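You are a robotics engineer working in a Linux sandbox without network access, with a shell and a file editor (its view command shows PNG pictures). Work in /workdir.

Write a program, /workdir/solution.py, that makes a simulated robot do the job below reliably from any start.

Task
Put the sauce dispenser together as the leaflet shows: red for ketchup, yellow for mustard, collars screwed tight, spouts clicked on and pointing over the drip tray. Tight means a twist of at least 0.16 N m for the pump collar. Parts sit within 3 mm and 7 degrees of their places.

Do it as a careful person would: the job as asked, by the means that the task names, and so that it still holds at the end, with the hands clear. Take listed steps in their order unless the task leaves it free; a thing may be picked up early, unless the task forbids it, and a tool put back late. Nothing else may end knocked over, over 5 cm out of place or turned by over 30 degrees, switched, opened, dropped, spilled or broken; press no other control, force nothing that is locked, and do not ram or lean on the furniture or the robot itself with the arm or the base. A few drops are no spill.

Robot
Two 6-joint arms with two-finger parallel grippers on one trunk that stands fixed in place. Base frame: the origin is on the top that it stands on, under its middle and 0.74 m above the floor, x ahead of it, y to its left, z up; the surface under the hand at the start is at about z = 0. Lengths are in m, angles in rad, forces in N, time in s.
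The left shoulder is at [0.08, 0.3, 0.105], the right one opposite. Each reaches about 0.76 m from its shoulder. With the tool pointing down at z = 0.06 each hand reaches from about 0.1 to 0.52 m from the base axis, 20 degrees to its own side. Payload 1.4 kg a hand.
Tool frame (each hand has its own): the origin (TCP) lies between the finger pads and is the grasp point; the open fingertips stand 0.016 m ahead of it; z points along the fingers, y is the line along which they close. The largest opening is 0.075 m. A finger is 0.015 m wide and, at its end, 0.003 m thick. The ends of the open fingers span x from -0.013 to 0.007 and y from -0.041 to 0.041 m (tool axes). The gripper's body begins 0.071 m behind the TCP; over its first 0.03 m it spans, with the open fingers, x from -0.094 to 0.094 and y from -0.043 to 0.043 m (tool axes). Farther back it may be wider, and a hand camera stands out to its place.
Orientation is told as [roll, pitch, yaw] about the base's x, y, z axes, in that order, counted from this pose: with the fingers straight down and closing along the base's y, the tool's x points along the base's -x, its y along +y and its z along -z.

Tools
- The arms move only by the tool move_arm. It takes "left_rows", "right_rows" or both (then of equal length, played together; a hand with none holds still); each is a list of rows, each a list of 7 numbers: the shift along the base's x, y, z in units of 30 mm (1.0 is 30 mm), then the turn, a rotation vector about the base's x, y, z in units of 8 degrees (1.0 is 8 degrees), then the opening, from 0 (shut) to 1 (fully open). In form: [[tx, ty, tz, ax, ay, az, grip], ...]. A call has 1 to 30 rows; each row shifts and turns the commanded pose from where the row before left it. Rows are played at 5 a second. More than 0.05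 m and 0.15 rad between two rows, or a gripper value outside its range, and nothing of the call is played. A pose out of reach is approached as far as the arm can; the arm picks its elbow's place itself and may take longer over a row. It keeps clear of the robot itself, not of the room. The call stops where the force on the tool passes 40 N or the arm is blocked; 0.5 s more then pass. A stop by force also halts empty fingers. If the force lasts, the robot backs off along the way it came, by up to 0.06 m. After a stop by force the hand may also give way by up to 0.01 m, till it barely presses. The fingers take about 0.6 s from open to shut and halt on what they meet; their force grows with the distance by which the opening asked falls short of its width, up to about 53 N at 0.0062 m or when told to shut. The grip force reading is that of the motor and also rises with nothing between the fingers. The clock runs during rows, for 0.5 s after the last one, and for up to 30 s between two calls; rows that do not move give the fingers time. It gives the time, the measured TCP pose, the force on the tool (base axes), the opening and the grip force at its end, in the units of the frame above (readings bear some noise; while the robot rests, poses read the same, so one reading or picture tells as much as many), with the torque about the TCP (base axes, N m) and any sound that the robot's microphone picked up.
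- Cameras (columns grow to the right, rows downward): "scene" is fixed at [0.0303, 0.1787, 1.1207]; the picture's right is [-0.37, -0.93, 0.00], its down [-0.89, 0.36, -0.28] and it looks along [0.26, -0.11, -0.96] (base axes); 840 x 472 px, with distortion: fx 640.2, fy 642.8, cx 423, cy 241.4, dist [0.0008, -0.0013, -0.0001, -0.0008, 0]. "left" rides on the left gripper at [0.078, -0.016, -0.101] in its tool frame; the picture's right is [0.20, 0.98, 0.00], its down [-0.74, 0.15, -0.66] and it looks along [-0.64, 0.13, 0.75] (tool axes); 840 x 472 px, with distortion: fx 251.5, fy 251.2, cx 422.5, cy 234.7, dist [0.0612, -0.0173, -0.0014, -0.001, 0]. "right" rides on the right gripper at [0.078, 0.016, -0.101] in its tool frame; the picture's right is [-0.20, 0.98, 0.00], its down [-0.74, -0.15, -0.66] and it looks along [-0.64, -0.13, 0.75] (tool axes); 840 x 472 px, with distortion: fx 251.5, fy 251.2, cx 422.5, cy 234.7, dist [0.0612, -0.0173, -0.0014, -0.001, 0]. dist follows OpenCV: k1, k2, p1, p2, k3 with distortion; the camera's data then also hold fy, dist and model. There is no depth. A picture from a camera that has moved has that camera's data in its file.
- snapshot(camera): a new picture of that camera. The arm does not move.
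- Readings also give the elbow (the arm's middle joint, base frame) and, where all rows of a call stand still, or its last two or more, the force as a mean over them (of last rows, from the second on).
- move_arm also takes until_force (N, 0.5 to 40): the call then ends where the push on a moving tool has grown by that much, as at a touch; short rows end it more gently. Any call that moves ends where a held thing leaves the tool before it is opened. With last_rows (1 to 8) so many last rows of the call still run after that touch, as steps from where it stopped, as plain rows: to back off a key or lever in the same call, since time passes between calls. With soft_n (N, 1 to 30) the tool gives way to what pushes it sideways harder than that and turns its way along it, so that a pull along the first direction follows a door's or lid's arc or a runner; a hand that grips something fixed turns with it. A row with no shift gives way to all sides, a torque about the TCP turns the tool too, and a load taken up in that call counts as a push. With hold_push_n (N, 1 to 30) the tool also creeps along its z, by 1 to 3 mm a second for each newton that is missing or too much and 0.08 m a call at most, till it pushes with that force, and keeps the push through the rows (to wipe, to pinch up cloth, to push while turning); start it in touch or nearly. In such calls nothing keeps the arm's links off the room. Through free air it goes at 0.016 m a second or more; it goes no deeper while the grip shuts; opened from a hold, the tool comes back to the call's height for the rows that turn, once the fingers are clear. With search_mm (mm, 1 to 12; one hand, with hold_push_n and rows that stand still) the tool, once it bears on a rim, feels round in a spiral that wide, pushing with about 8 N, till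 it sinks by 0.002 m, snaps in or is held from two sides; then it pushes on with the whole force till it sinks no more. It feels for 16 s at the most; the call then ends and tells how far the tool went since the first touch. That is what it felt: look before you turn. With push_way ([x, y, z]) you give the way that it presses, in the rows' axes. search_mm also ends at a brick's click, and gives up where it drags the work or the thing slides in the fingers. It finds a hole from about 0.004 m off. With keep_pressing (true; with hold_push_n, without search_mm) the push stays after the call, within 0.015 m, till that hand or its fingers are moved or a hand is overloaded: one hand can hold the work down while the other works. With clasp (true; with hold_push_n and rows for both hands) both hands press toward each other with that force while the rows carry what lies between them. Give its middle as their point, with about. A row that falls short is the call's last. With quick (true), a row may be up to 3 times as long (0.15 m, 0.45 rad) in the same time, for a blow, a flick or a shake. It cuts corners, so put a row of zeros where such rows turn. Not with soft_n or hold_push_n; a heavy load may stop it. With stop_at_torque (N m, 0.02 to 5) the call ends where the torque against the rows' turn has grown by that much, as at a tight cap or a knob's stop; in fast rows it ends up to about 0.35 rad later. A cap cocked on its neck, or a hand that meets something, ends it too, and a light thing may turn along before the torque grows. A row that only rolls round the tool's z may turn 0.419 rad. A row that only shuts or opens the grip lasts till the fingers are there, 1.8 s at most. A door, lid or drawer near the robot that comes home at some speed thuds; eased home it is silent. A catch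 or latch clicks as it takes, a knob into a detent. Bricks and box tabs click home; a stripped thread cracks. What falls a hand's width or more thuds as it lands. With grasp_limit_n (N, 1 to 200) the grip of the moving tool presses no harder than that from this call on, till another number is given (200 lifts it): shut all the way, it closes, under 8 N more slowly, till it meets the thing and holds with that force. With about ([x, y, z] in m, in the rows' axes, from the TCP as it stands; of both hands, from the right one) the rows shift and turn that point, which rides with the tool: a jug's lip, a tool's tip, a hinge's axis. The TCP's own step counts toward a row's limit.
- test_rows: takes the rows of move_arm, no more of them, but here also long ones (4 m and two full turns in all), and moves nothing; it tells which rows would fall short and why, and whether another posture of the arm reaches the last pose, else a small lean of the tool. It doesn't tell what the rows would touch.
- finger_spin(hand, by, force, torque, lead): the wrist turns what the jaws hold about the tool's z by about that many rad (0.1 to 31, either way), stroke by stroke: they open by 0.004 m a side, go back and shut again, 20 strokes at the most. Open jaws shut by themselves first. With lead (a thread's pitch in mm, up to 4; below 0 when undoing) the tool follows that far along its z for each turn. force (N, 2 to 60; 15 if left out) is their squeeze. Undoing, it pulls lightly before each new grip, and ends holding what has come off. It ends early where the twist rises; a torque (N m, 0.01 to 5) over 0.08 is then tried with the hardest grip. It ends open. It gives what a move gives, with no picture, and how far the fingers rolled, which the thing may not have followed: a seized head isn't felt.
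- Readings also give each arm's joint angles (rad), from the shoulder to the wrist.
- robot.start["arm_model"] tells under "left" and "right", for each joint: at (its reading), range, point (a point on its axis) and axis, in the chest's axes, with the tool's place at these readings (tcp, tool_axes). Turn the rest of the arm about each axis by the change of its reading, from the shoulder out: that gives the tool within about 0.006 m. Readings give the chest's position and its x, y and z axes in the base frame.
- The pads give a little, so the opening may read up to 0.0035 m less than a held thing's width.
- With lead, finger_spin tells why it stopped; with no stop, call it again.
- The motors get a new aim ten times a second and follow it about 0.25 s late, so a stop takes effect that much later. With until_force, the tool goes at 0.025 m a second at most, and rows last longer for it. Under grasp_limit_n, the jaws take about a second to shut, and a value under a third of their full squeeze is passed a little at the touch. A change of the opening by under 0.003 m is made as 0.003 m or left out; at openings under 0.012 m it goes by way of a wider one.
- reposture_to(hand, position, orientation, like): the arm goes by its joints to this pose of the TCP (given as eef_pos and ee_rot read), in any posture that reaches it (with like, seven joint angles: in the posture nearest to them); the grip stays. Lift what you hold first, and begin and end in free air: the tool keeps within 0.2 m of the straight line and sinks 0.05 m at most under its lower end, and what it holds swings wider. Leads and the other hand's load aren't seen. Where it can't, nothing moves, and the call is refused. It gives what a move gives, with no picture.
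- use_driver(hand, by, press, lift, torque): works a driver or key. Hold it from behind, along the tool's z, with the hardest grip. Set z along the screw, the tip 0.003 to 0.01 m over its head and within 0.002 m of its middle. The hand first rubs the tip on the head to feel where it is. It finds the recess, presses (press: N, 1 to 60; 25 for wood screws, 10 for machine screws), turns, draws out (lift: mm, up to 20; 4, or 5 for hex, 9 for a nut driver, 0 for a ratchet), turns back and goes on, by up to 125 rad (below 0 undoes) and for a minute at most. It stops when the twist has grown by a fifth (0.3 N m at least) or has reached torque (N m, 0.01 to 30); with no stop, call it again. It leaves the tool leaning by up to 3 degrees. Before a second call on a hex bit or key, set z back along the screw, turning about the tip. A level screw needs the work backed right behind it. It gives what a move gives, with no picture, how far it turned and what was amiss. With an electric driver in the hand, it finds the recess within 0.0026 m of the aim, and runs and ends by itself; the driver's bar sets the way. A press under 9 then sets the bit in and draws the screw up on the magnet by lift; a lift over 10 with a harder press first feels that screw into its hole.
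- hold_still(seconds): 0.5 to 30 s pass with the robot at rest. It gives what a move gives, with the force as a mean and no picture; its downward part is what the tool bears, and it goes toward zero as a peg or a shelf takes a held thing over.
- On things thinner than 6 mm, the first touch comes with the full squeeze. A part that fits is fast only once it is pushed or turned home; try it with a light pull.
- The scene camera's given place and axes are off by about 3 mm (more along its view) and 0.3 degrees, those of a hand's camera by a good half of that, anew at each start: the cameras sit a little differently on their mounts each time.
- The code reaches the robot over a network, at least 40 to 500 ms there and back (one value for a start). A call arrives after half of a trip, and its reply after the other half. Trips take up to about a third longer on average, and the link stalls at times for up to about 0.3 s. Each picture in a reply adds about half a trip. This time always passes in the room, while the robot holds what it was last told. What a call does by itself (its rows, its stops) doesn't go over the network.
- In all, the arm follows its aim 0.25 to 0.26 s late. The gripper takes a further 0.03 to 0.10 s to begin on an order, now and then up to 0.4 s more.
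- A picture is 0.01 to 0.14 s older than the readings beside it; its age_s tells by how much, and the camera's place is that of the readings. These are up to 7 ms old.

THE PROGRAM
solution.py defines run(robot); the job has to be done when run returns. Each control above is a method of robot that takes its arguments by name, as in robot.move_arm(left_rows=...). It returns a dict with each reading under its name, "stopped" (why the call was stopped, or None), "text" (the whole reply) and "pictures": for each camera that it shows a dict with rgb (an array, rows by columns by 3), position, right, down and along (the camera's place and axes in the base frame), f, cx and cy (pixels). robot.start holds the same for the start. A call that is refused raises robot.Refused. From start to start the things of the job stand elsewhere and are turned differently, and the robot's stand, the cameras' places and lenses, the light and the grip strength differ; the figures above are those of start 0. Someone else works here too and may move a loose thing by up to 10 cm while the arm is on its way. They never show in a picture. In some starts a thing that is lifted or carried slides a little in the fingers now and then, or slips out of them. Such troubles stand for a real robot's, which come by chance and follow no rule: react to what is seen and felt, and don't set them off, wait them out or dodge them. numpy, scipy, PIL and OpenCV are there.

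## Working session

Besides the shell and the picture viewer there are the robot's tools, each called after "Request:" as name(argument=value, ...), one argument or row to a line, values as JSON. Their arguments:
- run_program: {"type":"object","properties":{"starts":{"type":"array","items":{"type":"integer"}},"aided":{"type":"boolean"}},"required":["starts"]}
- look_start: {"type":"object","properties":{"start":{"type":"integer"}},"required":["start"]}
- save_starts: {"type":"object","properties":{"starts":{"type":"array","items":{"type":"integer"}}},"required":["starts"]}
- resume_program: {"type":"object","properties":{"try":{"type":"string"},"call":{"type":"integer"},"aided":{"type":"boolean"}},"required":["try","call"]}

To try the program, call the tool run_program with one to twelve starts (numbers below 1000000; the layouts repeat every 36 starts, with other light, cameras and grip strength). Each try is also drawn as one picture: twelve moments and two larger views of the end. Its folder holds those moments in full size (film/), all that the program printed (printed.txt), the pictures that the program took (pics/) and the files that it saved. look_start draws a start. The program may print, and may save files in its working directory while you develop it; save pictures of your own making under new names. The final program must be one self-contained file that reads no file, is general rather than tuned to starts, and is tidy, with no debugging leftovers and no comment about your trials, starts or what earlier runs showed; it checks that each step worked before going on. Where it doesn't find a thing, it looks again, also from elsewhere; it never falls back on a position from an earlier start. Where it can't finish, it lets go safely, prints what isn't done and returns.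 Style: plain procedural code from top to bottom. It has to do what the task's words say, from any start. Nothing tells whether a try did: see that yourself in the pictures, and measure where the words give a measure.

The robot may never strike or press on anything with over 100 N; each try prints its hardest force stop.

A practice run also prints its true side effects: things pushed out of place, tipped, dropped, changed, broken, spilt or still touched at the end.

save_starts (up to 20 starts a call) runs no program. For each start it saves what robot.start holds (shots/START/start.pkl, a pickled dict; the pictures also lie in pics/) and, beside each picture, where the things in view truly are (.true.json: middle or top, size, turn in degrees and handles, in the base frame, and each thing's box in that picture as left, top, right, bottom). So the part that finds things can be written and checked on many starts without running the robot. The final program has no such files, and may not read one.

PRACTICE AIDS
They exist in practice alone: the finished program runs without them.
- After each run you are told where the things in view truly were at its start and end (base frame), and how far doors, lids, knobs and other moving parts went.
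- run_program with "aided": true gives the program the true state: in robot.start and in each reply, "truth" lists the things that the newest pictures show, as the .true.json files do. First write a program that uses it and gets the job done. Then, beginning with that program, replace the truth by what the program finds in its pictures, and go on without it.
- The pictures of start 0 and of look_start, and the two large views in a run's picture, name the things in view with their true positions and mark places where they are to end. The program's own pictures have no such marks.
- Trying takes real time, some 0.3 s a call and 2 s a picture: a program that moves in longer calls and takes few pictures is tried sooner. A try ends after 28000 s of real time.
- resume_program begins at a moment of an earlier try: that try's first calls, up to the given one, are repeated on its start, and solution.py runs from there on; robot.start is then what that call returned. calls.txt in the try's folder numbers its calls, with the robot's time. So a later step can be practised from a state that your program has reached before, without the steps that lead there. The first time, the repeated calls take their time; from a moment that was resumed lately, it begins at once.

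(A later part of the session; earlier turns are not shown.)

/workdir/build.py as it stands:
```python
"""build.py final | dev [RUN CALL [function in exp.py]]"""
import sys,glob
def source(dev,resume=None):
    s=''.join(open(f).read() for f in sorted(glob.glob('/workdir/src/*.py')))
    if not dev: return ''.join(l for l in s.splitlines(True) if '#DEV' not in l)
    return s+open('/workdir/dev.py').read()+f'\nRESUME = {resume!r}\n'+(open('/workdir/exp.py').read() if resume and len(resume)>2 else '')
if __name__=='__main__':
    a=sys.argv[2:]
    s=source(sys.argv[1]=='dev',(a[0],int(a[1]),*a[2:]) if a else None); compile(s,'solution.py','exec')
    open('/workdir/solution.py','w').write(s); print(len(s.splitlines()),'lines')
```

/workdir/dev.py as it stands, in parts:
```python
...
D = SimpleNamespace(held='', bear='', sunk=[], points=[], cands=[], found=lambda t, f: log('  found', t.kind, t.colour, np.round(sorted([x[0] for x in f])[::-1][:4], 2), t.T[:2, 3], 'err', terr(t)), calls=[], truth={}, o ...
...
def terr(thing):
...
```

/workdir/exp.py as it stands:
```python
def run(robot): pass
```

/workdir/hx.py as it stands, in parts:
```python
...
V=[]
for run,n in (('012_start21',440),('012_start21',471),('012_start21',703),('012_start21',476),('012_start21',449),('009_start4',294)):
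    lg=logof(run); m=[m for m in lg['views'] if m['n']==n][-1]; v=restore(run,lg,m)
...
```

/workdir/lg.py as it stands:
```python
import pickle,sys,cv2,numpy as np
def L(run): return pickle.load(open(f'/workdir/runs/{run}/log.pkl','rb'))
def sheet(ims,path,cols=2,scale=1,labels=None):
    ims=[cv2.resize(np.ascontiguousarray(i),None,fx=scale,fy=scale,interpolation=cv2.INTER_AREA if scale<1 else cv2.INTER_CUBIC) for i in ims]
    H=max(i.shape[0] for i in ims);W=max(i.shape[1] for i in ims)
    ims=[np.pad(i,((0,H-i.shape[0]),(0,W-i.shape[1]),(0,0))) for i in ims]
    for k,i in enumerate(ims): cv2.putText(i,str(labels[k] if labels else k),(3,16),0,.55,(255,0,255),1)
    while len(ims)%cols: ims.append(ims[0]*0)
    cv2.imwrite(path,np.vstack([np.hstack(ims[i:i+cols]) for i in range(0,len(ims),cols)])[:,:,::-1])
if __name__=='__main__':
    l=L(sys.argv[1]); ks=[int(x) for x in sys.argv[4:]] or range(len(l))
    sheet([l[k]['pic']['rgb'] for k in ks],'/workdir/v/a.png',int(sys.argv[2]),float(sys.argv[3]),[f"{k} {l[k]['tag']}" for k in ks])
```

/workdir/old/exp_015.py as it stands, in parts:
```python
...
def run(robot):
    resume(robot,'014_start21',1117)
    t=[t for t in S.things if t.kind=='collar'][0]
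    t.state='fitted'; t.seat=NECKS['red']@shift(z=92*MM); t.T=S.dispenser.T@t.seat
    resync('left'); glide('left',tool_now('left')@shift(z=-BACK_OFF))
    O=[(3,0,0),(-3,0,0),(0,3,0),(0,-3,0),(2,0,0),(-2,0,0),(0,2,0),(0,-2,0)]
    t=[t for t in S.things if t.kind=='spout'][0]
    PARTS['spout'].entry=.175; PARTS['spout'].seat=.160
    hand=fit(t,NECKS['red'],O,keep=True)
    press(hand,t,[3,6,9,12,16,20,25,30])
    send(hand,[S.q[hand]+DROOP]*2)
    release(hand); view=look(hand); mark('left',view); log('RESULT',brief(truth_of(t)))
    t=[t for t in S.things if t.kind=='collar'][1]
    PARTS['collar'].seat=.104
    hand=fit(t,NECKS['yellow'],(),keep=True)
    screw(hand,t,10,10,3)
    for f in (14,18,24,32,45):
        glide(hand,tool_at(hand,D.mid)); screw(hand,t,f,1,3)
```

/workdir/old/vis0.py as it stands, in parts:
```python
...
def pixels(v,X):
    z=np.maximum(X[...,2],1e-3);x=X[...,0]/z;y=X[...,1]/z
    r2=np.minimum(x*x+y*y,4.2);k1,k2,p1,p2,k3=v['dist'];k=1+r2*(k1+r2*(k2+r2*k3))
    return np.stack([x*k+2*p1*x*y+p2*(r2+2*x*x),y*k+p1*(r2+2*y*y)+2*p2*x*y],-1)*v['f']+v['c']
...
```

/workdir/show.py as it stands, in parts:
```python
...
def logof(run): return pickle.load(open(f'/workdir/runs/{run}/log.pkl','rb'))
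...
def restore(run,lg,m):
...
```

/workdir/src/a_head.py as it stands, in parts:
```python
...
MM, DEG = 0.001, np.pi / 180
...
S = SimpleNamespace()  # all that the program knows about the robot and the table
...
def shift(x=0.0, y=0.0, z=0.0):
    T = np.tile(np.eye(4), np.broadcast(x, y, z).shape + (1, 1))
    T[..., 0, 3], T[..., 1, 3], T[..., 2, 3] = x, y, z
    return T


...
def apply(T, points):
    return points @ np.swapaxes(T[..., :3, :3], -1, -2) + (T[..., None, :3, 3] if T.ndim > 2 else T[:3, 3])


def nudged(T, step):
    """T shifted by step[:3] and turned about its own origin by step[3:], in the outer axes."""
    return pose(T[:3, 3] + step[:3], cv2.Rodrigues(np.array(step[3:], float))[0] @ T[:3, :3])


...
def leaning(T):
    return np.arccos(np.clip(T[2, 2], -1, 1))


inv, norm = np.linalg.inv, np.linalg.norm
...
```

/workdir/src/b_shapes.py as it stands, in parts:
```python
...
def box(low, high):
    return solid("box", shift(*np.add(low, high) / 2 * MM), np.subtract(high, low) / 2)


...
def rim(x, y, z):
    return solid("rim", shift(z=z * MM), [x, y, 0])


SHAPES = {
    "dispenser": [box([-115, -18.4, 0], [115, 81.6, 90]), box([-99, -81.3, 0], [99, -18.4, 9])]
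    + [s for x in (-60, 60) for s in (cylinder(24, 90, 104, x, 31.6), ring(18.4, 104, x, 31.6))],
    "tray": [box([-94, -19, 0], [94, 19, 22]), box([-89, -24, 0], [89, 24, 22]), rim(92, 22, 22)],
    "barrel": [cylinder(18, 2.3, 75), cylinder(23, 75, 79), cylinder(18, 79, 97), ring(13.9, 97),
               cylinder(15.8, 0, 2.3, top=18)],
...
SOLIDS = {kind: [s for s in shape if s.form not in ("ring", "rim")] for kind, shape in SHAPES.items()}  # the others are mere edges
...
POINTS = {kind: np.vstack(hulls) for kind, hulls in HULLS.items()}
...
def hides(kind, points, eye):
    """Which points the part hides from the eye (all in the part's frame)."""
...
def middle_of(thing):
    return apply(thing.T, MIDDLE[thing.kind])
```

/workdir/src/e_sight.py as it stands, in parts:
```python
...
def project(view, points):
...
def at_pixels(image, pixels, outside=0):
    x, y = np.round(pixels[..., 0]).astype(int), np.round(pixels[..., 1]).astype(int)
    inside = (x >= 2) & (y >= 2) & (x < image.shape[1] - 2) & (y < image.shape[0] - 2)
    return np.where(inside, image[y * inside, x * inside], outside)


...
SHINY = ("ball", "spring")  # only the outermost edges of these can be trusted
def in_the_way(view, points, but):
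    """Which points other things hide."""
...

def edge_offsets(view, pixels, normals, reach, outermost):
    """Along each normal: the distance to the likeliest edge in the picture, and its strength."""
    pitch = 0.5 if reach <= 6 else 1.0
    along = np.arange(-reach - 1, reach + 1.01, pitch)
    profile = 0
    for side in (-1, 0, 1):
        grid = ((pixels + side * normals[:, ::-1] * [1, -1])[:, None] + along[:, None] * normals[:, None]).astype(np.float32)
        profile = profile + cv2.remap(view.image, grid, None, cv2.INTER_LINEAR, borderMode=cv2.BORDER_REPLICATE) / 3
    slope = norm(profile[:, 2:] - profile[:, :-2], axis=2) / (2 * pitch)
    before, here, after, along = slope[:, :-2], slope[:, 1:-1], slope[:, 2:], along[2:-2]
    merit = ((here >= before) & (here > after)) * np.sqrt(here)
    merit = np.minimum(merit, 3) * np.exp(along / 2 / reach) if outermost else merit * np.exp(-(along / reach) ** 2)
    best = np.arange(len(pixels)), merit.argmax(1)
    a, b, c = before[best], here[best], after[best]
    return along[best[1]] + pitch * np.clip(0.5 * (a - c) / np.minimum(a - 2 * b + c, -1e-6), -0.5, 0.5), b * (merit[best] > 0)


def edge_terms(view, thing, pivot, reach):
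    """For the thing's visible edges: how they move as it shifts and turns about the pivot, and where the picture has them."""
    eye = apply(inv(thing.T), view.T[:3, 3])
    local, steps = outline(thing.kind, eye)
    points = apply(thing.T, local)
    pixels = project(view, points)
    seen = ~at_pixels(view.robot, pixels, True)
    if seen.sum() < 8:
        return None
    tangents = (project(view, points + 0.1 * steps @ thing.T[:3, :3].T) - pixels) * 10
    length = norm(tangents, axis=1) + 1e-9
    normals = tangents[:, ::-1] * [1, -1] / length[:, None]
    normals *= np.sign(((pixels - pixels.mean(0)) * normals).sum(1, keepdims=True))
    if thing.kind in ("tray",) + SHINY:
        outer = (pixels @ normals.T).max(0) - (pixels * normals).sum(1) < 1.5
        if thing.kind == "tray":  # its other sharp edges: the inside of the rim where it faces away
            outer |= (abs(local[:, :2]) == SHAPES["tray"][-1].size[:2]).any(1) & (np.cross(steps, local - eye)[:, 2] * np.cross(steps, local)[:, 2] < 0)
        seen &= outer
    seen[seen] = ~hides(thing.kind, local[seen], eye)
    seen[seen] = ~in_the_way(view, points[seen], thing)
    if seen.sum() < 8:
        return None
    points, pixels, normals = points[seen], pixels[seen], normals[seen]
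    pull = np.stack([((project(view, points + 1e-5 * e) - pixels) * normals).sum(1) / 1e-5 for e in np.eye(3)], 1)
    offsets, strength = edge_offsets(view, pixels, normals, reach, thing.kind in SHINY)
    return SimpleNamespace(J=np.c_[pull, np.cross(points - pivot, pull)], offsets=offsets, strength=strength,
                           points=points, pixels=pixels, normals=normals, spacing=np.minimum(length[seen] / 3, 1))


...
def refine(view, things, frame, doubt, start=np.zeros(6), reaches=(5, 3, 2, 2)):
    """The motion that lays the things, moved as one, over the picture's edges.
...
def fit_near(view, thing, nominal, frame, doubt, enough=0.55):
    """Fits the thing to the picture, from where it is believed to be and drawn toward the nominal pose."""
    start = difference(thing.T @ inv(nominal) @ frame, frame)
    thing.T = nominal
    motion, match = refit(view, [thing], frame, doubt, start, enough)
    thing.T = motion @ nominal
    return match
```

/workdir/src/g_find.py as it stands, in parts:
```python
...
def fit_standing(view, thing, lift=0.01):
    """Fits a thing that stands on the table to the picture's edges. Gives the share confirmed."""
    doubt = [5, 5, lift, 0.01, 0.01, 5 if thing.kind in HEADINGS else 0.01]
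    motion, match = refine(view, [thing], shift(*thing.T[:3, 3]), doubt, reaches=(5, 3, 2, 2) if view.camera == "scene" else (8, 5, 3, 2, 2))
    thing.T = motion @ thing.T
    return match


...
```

View /workdir/v/a.png

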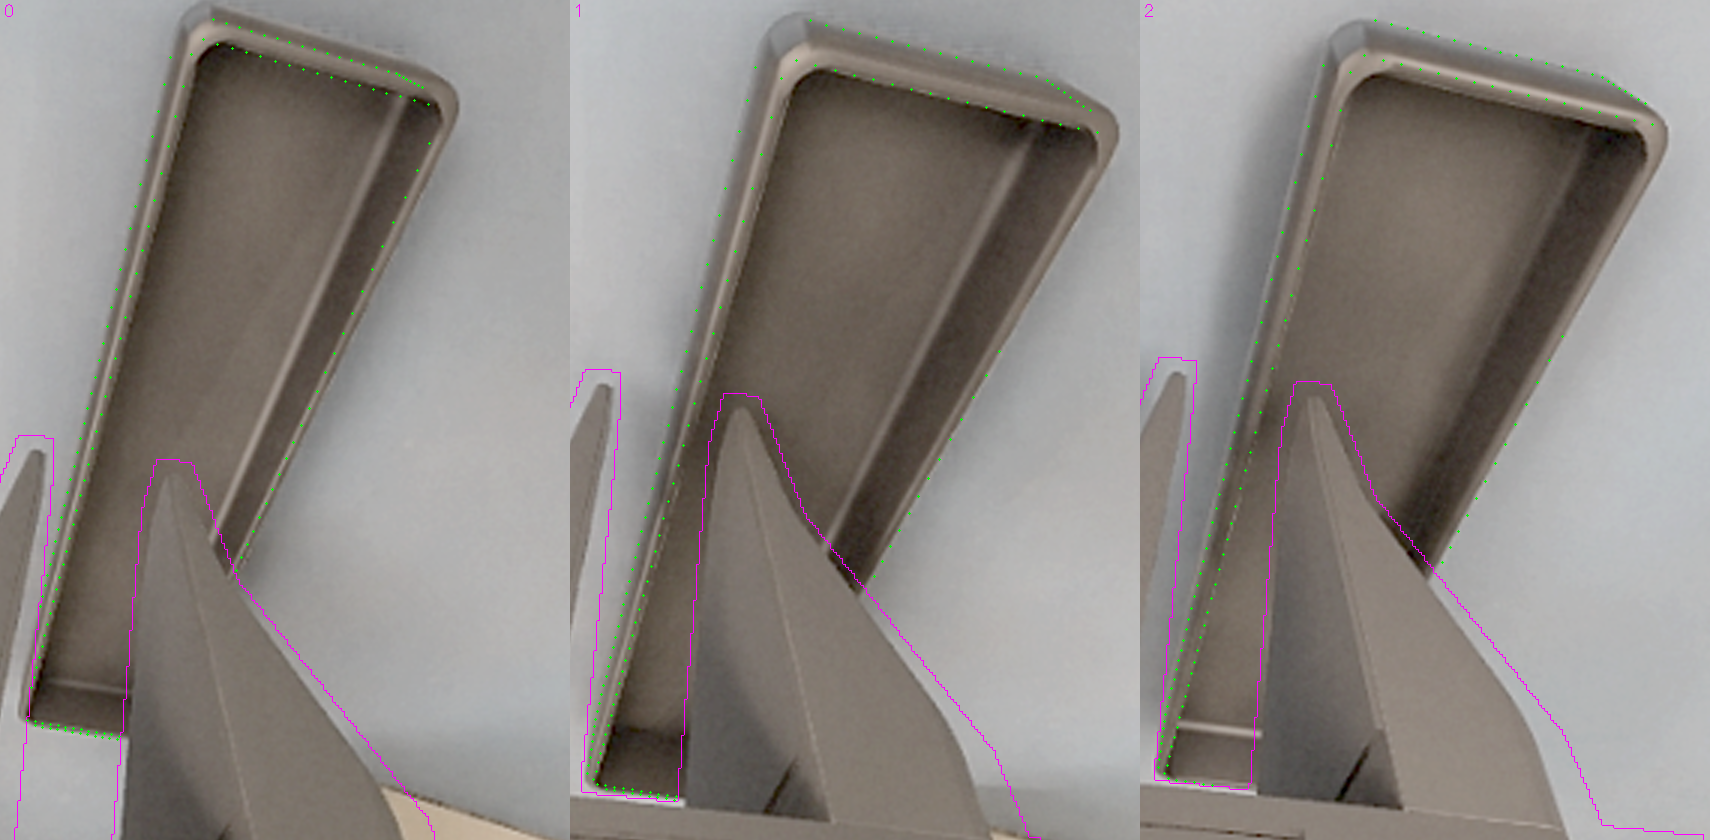

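```bash
cd /workdir && cat > t.py <<'E'
from show import *
run='016_start21'; lg=logof(run)
ms=[m for m in lg['views'] if m['tag'] in('loose',)][:10]
V=[]
for m in ms:
    v=restore(run,lg,m); t=[t for t in S.things if t.kind=='tray'][0]; t.T=shift(z=-S.slack['left'][2,3])@t.T; v.T=shift(z=-S.slack['left'][2,3])@v.T; V.append((v,t,t.T,m['truth']))
S.things=[]
for inset in (1,1.5,2,2.5,3):
  for wall in (2,2.5):
    SOLIDS['tray'][:]=[box([-94, -24, 20], [94, 24, 22]), box([-94+inset, -24+inset, 0.5], [94-inset, 24-inset, 20])]
    SHAPES['tray'][:]=SOLIDS['tray']+[rim(94-wall,24-wall,22)]
    R=[]
    for v,t,T0,D.truth in V:
        r=v.T[:3,2]; out=[]
        for d in (0,3,6):
            t.T=shift(*r*d*MM)@T0; mo,ma=refine(v,[t],shift(*middle_of(t)),[4,4,4,.1,.1,3],reaches=(4,3,2,2)); t.T=mo@t.T; out.append((ma,t.T))
        ma,t.T=max(out,key=lambda o:o[0]); e=edge_terms(v,t,t.T[:3,3],2); g=e.strength>2.5
        R.append([ma,np.sqrt(np.mean(np.minimum(e.offsets[g]**2,1))),*terr(t)[:3]])
    R=np.array(R); print(inset,wall,R.mean(0).round(2),R[:,4].round(1))
E
python3 t.py
```

```text
1 2 [ 0.83  0.5  -3.26  2.78 -2.31] [-5.1 -2.4 -1.9 -0.2 -2.4 -2.5 -1.1 -2.4 -2.5 -2.6]
1 2.5 [ 0.87  0.44 -3.99  2.32 -2.05] [-3.8 -3.  -1.1 -1.9 -1.1 -2.6 -0.7 -2.5 -1.1 -2.7]
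1.5 2 [ 0.86  0.49 -3.13  2.18 -1.45] [-4.8 -1.9 -1.6 -0.8  0.4 -1.8 -0.2 -1.6 -0.3 -1.9]
1.5 2.5 [ 0.89  0.43 -3.57  1.61 -1.4 ] [-5.  -1.6 -0.9 -1.5 -0.3 -1.4 -0.1 -1.4 -0.3 -1.5]
2 2 [ 0.87  0.48 -4.18  0.87 -0.36] [-4.9 -1.9  0.9 -0.1  0.8  0.1  0.7  0.2  0.5  0.1]
2 2.5 [ 0.84  0.51 -3.63  1.46 -0.8 ] [-6.3 -0.9  0.2 -0.6  0.3 -0.6 -0.3  0.3 -0.3  0.2]
2.5 2 [ 0.88  0.45 -3.81  0.91 -0.16] [-4.9  0.4  1.1  1.3  0.8 -2.7  0.7  0.6  0.5  0.6]
2.5 2.5 [ 0.81  0.54 -4.    0.94 -0.27] [-6.3  0.7  0.3  1.3  0.   1.  -0.5  0.7 -0.5  0.6]
3 2 [ 0.88  0.45 -4.25  0.69  0.26] [-4.9  0.8  1.1  1.6  0.8  0.8  0.7  0.6  0.5  0.6]
3 2.5 [ 0.79  0.55 -3.81  1.12 -0.22] [-6.3  0.9  0.3  1.6  0.   1.  -0.5  0.7 -0.5  0.6]
```

```bash
cd /workdir && cat > t.py <<'E'
from show import *
R={'w':[],'l':[]}
for run in ('012_start21','013_start21','014_start21','011_start4'):
  lg=logof(run)
  for m in [m for m in lg['views'] if m['tag'] in('high','left','lowered','hover')][::3]:
    v=restore(run,lg,m); tt=[t for t in S.things if t.kind=='tray' and t.state=='fitted']
    if not tt: continue
    t=tt[0]; t.T=S.dispenser.T@shift(0,-.0515,.004); eye=apply(inv(t.T),v.T[:3,3])
    for name,ax,half,other in (('w',1,24,85),('l',0,94,16)):
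        if abs(eye[ax])<half*MM+.01: continue
        near=np.sign(eye[ax]); pos=[]
        for side,h in ((near,half-2.2),(-near,half)):
            P=np.zeros((40,3)); P[:,ax]=side*h*MM; P[:,1-ax]=np.linspace(-other,other,40)*MM; P[:,2]=.022
            W=apply(t.T,P); px=project(v,W); ok=~at_pixels(v.robot,px,True)&~in_the_way(v,W,t)
            if ok.sum()<15: break
            e=np.zeros(3); e[ax]=MM; d=project(v,apply(t.T,P+e))-px; e=np.zeros(3); e[1-ax]=MM; tg=project(v,apply(t.T,P+e))-px
            n=tg[:,::-1]*[1,-1]/norm(tg,axis=1)[:,None]; k=(d*n).sum(1)
            off,st=edge_offsets(v,px[ok],n[ok],3,False)
            if abs(k).mean()<.9 or np.median(st)<3: break
            pos.append(side*h+np.median(off/k[ok]))
        if len(pos)==2: R[name].append(abs(pos[0]-pos[1]))
for k,r in R.items(): print(k,len(r),np.percentile(r,[10,25,50,75,90]).round(2) if r else '')
E
python3 t.py
```

```text
w 1 [45.46 45.46 45.46 45.46 45.46]
l 0 
```

```bash
cd /workdir && python3 - <<'E'
p='/workdir/src/b_shapes.py'; s=open(p).read()
s=s.replace('''[box([-94, -19, 0], [94, 19, 22]), box([-89, -24, 0], [89, 24, 22]), rim(92, 22, 22)]''','''[box([-94, -24, 21], [94, 24, 22]), box([-92, -22, 0.5], [92, 22, 21]), rim(92, 22, 22)]''')
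open(p,'w').write(s)
p='/workdir/src/e_sight.py'; s=open(p).read()
s=s.replace("def edge_offsets(view, pixels, normals, reach, outermost):","def edge_offsets(view, pixels, normals, reach, kind):")
s=s.replace('''    slope = norm(profile[:, 2:] - profile[:, :-2], axis=2) / (2 * pitch)
''','''    change = (profile[:, 2:] - profile[:, :-2]) / (2 * pitch)
    slope = norm(np.maximum(change, 0) if kind == "tray" else change, axis=2)  # the tray is darker inside its edges
''').replace("if outermost else","if kind in SHINY else").replace("reach, thing.kind in SHINY)","reach, thing.kind)")
s=s.replace('''            outer |= (abs(local[:, :2]) == SHAPES["tray"][-1].size[:2]).any(1) & (np.cross(steps, local - eye)[:, 2] * np.cross(steps, local)[:, 2] < 0)
''','''            on_rim = np.isclose(abs(local), [92 * MM, 22 * MM, 22 * MM]).sum(1, where=np.isclose(local[:, 2:], 22 * MM)) > 1
            outer = np.where(on_rim, np.cross(steps, local - eye)[:, 2] * np.cross(steps, local)[:, 2] < 0, outer)
''')
open(p,'w').write(s)
E
cat > t.py <<'E'
from show import *
run='016_start21'; lg=logof(run)
ms=[m for m in lg['views'] if m['tag'] in('loose',)][:10]+[m for m in lg['views'] if m['tag'] in ('high','hover')][::4]
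for m in ms:
    v=restore(run,lg,m); t=[t for t in S.things if t.kind=='tray'][0]
    tool=v.T@inv(nudged(S.mount['left'],S.calibration['left'][9:]))
    if m['tag']=='loose':
        t.T=shift(z=-S.slack['left'][2,3])@t.T; v.T=shift(z=-S.slack['left'][2,3])@v.T; ma=fit_standing(v,t,2); e=terr(t)
    else:
        t.T=tool@t.taken; t.T=shift(*v.T[:3,2]*.002)@t.T; ma=fit_near(v,t,tool@t.taken,tool,[3,.3,3,.3,2,.3],0.5); e=terr(t)-terr(S.dispenser)
    print(m['n'],m['tag'][:2],round(ma,2),e[:3].round(1),end=' | ')
E
python3 t.py
```

```text
36 lo 0.67 [-3.5  0.8 -5.5] | 39 lo 0.71 [-3.4  1.4 -1.4] | 270 lo 0.69 [-4.4  2.3  1.5] | 272 lo 0.6 [-4.9  2.6 -0.3] | 377 lo 0.74 [-4.1  0.3  0.7] | 379 lo 0.57 [-4.7  0.5 -0.3] | 447 lo 0.67 [-4.1  0.9  0.7] | 449 lo 0.66 [-4.5  0.5  0.6] | 621 lo 0.68 [-4.3  1.5  0.5] | 623 lo 0.63 [-4.5  0.7  0.6] | 46 hi 0.75 [-2.7  0.3  0.7] | 98 hi 0.76 [-1.8  0.7 -4.3] | 145 hi 0.75 [-2.3  0.2 -4.1] | 177 hi 0.75 [-2.3  1.4  1.2] | 242 hi 0.69 [-2.1  1.3 -2.5] | 321 hi 0.78 [-1.9  0.5 -4.6] | 456 hi 0.78 [-1.   0.7 -4.2] | 508 hi 0.69 [-2.1  0.9  0.3] | 536 hi 0.74 [-1.3  1.2 -4.1] | 565 hi 0.74 [-0.6  1.4 -2.7] | 595 hi 0.75 [-1.2  1.3  3.9] | 676 hi 0.76 [-1.5  0.4 -3.9] | 739 hi 0.73 [-1.3  1.2  4.2] | 798 hi 0.74 [-1.3  0.4 -3.9] | 833 hi 0.72 [-1.5  1.3 -5.2] | 881 hi 0.79 [-0.3  0.2 -4.9] | 917 hi 0.77 [-1.4  0.4  2.6] | 953 hi 0.78 [-1.5  0.4 -4.1] | 994 hi 0.77 [-1.2  1.1 -4.3] | 1028 hi 0.76 [-0.8  0.4 -4.6] | 
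```

```bash
cd /workdir && cat > t.py <<'E'
from show import *
run='016_start21'; lg=logof(run); ims=[]
for n in (39,449,456):
    m=[m for m in lg['views'] if m['n']==n][-1]
    v=restore(run,lg,m); t=[t for t in S.things if t.kind=='tray'][0]
    tool=v.T@inv(nudged(S.mount['left'],S.calibration['left'][9:]))
    if m['tag']=='loose':
        t.T=shift(z=-S.slack['left'][2,3])@t.T; v.T=shift(z=-S.slack['left'][2,3])@v.T; ma=fit_standing(v,t,2); e=terr(t)
    else:
        t.T=tool@t.taken; t.T=shift(*v.T[:3,2]*.002)@t.T; ma=fit_near(v,t,tool@t.taken,tool,[3,.3,3,.3,2,.3],0.5); e=terr(t)-terr(S.dispenser)
    print(ma,e,leaning(t.T)/DEG)
    e=edge_terms(v,t,t.T[:3,3],2); x0,y0=e.pixels.min(0).astype(int)-12; x0=max(x0,int(e.pixels[:,0].max())-150)
    im=cv2.resize((255*(v.rgb/255.)**.5).astype(np.uint8)[y0:y0+150,x0:x0+170],None,fx=4,fy=4,interpolation=cv2.INTER_CUBIC)
    for u,o,s in zip(e.pixels,e.offsets,e.strength): cv2.circle(im,tuple(np.round((u-[x0,y0]+.5)*4-.5).astype(int)),2,(0,255,0) if abs(o)<.9 and s>2.5 else (255,0,0),-1)
    ims.append(im)
sheet(ims,'v/a.png',3,.85)
E
python3 t.py
```

```text
0.7058538238266565 [-3.4  1.4 -1.4 -0.5] 0.0009294646708450657
0.6602455438206758 [-4.5  0.5  0.6  0.6] 0.001633558832058809
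0.7792207792207793 [-1.   0.7 -4.2 -0.3] 4.292109264174889
```

View /workdir/v/a.png

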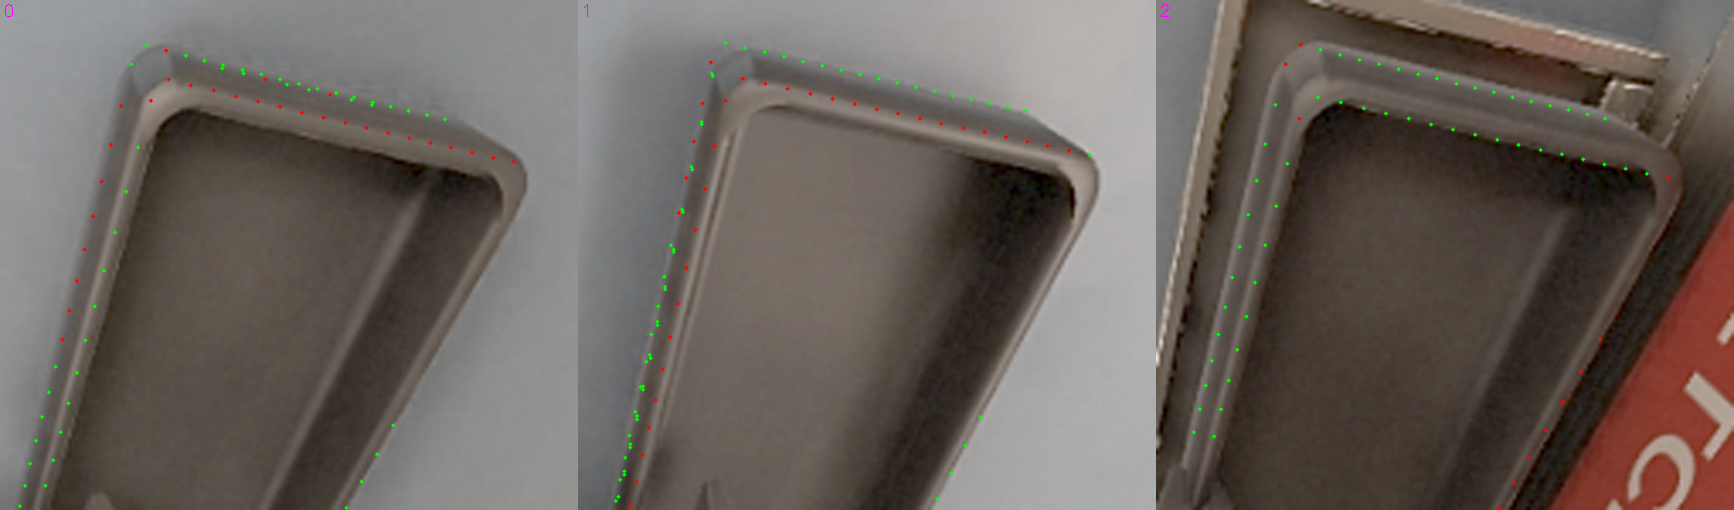

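```bash
cd /workdir && python3 - <<'E'
p='/workdir/src/b_shapes.py'; s=open(p).read()
s=s.replace('''[box([-94, -24, 21], [94, 24, 22]), box([-92, -22, 0.5], [92, 22, 21]), rim(92, 22, 22)]''','''[box([-94, -24, 1], [94, 24, 22]), rim(92, 22, 22)]''')
open(p,'w').write(s)
p='/workdir/src/e_sight.py'; s=open(p).read()
a=s.index('        outer = (pixels @ normals.T)'); b=s.index('    seen[seen] = ~hides(')
s=s[:a]+'''        seen &= sharp_edges(thing.kind, local, steps, eye)
'''+s[b:]
s=s.replace('''def edge_terms(''','''def sharp_edges(kind, points, steps, eye):
    """Of a part's edges, those with something farther off behind them: its silhouette, and the near inside of the tray's rim."""
    across = np.cross(steps, points - eye)
    sides = (points - eye) @ (across / norm(across, axis=1, keepdims=True)).T
    sharp = np.minimum(sides.max(0), -sides.min(0)) < 0.3 * MM
    if kind == "tray":
        inner = (abs(points[:, :2]) < POINTS[kind].max(0)[:2] - MM).all(1)
        sharp = np.where(inner, across[:, 2] * np.cross(steps, points)[:, 2] < 0, sharp)
    return sharp


def edge_terms(''')
s=s.replace('''    change = (profile[:, 2:] - profile[:, :-2]) / (2 * pitch)
    slope = norm(np.maximum(change, 0) if kind == "tray" else change, axis=2)  # the tray is darker inside its edges
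''','''    slope = norm(profile[:, 2:] - profile[:, :-2], axis=2) / (2 * pitch)
''').replace("reach, kind):","reach, outermost):").replace("/ reach) if kind in SHINY else","/ reach) if outermost else").replace("reach, thing.kind)","reach, thing.kind in SHINY)")
open(p,'w').write(s)
E
cat > t.py <<'E'
from show import *
run='016_start21'; lg=logof(run)
ms=[m for m in lg['views'] if m['tag'] in('loose',)][:10]+[m for m in lg['views'] if m['tag'] in ('high','hover')][::4]
V=[]
for m in ms:
    v=restore(run,lg,m); t=[t for t in S.things if t.kind=='tray'][0]
    tool=v.T@inv(nudged(S.mount['left'],S.calibration['left'][9:]))
    if m['tag']=='loose': t.T=shift(z=-S.slack['left'][2,3])@t.T; v.T=shift(z=-S.slack['left'][2,3])@v.T
    V.append((v,t,t.T,tool,m,S.dispenser))
S.things=[]
for z0 in (0,1.5,3):
 for wall in (2,2.5):
  SOLIDS['tray'][:]=[box([-94, -24, z0], [94, 24, 22])]; SHAPES['tray'][:]=SOLIDS['tray']+[rim(94-wall,24-wall,22)]
  L=[];H=[]
  for v,t,T0,tool,m,d in V:
    D.truth=m['truth']
    if m['tag']=='loose': t.T=T0; ma=fit_standing(v,t,2); L.append([ma,*terr(t)[:3]])
    else:
        nom=shift(*v.T[:3,2]*.003)@tool@t.taken; nom=tool@shift(y=-(inv(tool)@nom)[1,3]+t.taken[1,3])@inv(tool)@nom
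        t.T=nom; ma=fit_near(v,t,nom,tool,[2,.3,2,.3,1,.3],0.5); H.append([ma,*(terr(t)-terr(d))[:3]])
  L=np.array(L);H=np.array(H); print(z0,wall,'loose',np.median(L,0).round(2),L.std(0).round(2),'held',np.median(H,0).round(2),H.std(0).round(2))
E
python3 t.py
```

```text
0 2 loose [ 0.63 -4.    0.9   0.4 ] [0.05 0.93 1.51 2.31] held [ 0.7  -1.05 -0.5   1.  ] [0.07 0.69 0.82 1.32]
0 2.5 loose [ 0.67 -4.25  1.15 -0.4 ] [0.07 1.23 1.29 1.6 ] held [ 0.74 -0.6  -0.4   0.85] [0.09 0.91 0.78 1.63]
1.5 2 loose [ 0.67 -4.05  1.2  -0.35] [0.06 1.04 1.45 2.67] held [ 0.75 -1.   -0.4   0.8 ] [0.11 0.71 0.74 0.95]
1.5 2.5 loose [ 0.62 -4.25  1.15 -0.45] [0.1  1.26 1.23 2.01] held [ 0.76 -0.85 -0.3   1.5 ] [0.07 0.87 0.79 1.55]
3 2 loose [ 0.7  -4.15  1.95 -2.95] [0.03 1.27 1.42 2.92] held [ 0.8  -0.95 -0.35  0.25] [0.06 0.76 0.42 1.05]
3 2.5 loose [ 0.62 -3.85  2.   -0.85] [0.09 1.24 1.39 2.1 ] held [ 0.76 -0.95 -0.2   1.95] [0.03 0.79 0.37 0.62]
```

```bash
cd /workdir && wc -l src/* && cat build.py && cat dev.py
```

```text
   73 src/a_head.py
  150 src/b_shapes.py
  111 src/c_arm.py
  162 src/d_motion.py
  208 src/e_sight.py
  100 src/f_plan.py
  209 src/g_find.py
  128 src/h_calib.py
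  120 src/i_grasp.py
  410 src/j_handle.py
  135 src/k_job.py
 1806 total
"""build.py final | dev [RUN CALL [function in exp.py]]"""
import sys,glob
def source(dev,resume=None):
    s=''.join(open(f).read() for f in sorted(glob.glob('/workdir/src/*.py')))
    if not dev: return ''.join(l for l in s.splitlines(True) if '#DEV' not in l)
    return s+open('/workdir/dev.py').read()+f'\nRESUME = {resume!r}\n'+(open('/workdir/exp.py').read() if resume and len(resume)>2 else '')
if __name__=='__main__':
    a=sys.argv[2:]
    s=source(sys.argv[1]=='dev',(a[0],int(a[1]),*a[2:]) if a else None); compile(s,'solution.py','exec')
    open('/workdir/solution.py','w').write(s); print(len(s.splitlines()),'lines')


# ================================================================ DEV
import sys as _sys, pickle as _pickle, copy as _copy, time as _time, traceback as _tb, os as _os
np.set_printoptions(precision=3, suppress=True, linewidth=200)
D = SimpleNamespace(held='', bear='', sunk=[], points=[], cands=[], found=lambda t, f: log('  found', t.kind, t.colour, np.round(sorted([x[0] for x in f])[::-1][:4], 2), t.T[:2, 3], 'err', terr(t)), calls=[], truth={}, out=None, views=[], n=0, t0=_time.process_time())
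KIND = {'sauce dispenser': 'dispenser', 'drip tray': 'tray', 'pump barrel': 'barrel', 'valve ball': 'ball', 'pump spring': 'spring',
        'pump plunger': 'plunger', 'pump collar': 'collar', 'pump spout': 'spout', 'ball rest': 'rest'}


def log(*a):
    print(f"[{D.n} {getattr(S, 'reply', {}).get('time', 0):.0f}s]", *a, file=D.out or _sys.stdout, flush=True)


class Rec:
    def __init__(self, robot):
        self.r, self.start, self.Refused = robot, robot.start, robot.Refused
        D.calls.append(('start', {}, robot.start))
        D.truth = robot.start.get('truth')

    def __getattr__(self, name):
        def call(**kw):
            try:
                r = getattr(self.r, name)(**kw)
            except self.Refused as e:
                log('REFUSED', name, e); D.calls.append((name, kw, str(e)))
                raise
            D.n += 1
            std = ('time', 'left_', 'right_', 'chest', 'left joints', 'right joints', 'truth')
            note = ' | '.join(l for l in r['text'].split('\n') if not l.startswith(std))
            if name != 'snapshot' and (note or r['stopped']):
                log('  NOTE', name, r['stopped'], note[:400])
            if r.get('truth') and name == 'snapshot':
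                D.truth = r['truth']
            slim = dict(r)
            if r.get('pictures'):
                slim['pictures'] = {c: {k: (v if k != 'rgb' else D.n) for k, v in p.items()} for c, p in r['pictures'].items()}
            D.calls.append((name, kw, slim))
            return r
        return call


def true_things(truth=None):
    out = []
    for t in truth or D.truth or []:
        if t['name'] in KIND:
            k = KIND[t['name']]
            T = shift(*t['centre'][:2], t['foot_top_z'][0]) @ turn('z', t['yaw'] * DEG)
            out.append((k, T @ shift(y=0.035) if k == 'spout' else T, t))
    return out


def truth_of(thing):
    c = [(norm(np.array(t['centre']) - middle_of(thing)), T, t) for k, T, t in true_things() if k == thing.kind]
    return min(c, key=lambda x: x[0])[2] if c else None


def brief(t):
    return t and (t['name'], t['centre'], t['yaw'], t['tilt'], t['foot_top_z'])


def mark(tag, view):
    """Keeps the program's belief at a picture, for drawing it later."""
    D.views.append(dict(tag=tag, n=view.n, camera=view.camera, T=view.T.copy(), f=view.f, centre=view.centre, dist=view.dist,
                        things=_copy.deepcopy(S.things), q=dict(S.q), opening=dict(S.opening), calibration=dict(S.calibration),
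                        truth=D.truth, grip=dict(S.grip), held={h: bool(t) for h, t in S.held.items()},
                        extra={k: _copy.deepcopy(getattr(S, k)) for k in ('scene_error', 'slack')}))


def terr(thing):
    t = truth_of(thing)
    if not t:
        return None
    e = (middle_of(thing) - t['centre']) / MM
    if thing.kind in HEADINGS:
        period = 360 if thing.kind in ('spout', 'dispenser') else 180
        e = np.r_[e, (heading(thing.T) / DEG - t['yaw'] + period / 2) % period - period / 2]
    return e.round(1)


def rel_err(thing):
    e, d = terr(thing), terr(S.dispenser)
    return None if e is None or d is None else ((e[:3] - d[:3]).round(1), truth_of(thing)['tilt'])


def checkpoint(steps):
    state = {k: v for k, v in vars(S).items() if k not in ('robot', 'reply')}
    state['room'] = np.packbits(S.room == 0)
    D.points.append((D.n, list(steps), _copy.deepcopy(state)))
    dump()


def dump():
    _pickle.dump(dict(calls=D.calls, views=D.views, points=D.points, first=getattr(D, 'first', None)), open('log.pkl', 'wb'))


_run = run


def run(robot):
    D.out = open('dbg.txt', 'w')
    robot = Rec(robot)
    try:
        if RESUME:
            resumed(robot, *RESUME)
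        else:
            _run(robot)
    except Exception:
        log(_tb.format_exc())
        print(_tb.format_exc()[-600:])
    log('cpu', round(_time.process_time() - D.t0))
    dump()


def resume(robot, run, n):
    """Takes up the state that an earlier try had at its checkpoint at call n."""
    lg = _pickle.load(open(f'/workdir/runs/{run}/log.pkl', 'rb'))
    D.first = lg.get('first') or lg['calls'][0][2]
    _, steps, state = [p for p in lg['points'] if p[0] == n][0]
    vars(S).update(state)
    set_room(np.unpackbits(state['room']).reshape(MAP_SIZE) > 0)
    D.n, S.robot = n, robot
    take_readings(robot.start)
    return steps


def resumed(robot, run, n, then=None):
    steps = resume(robot, run, n)
    if then:
        return globals()[then](steps)
    while steps and carry_out(*steps[0]):
        steps.pop(0)
        checkpoint(steps)
    for hand in SIDE:
        park(hand)
    print('left', steps)
```

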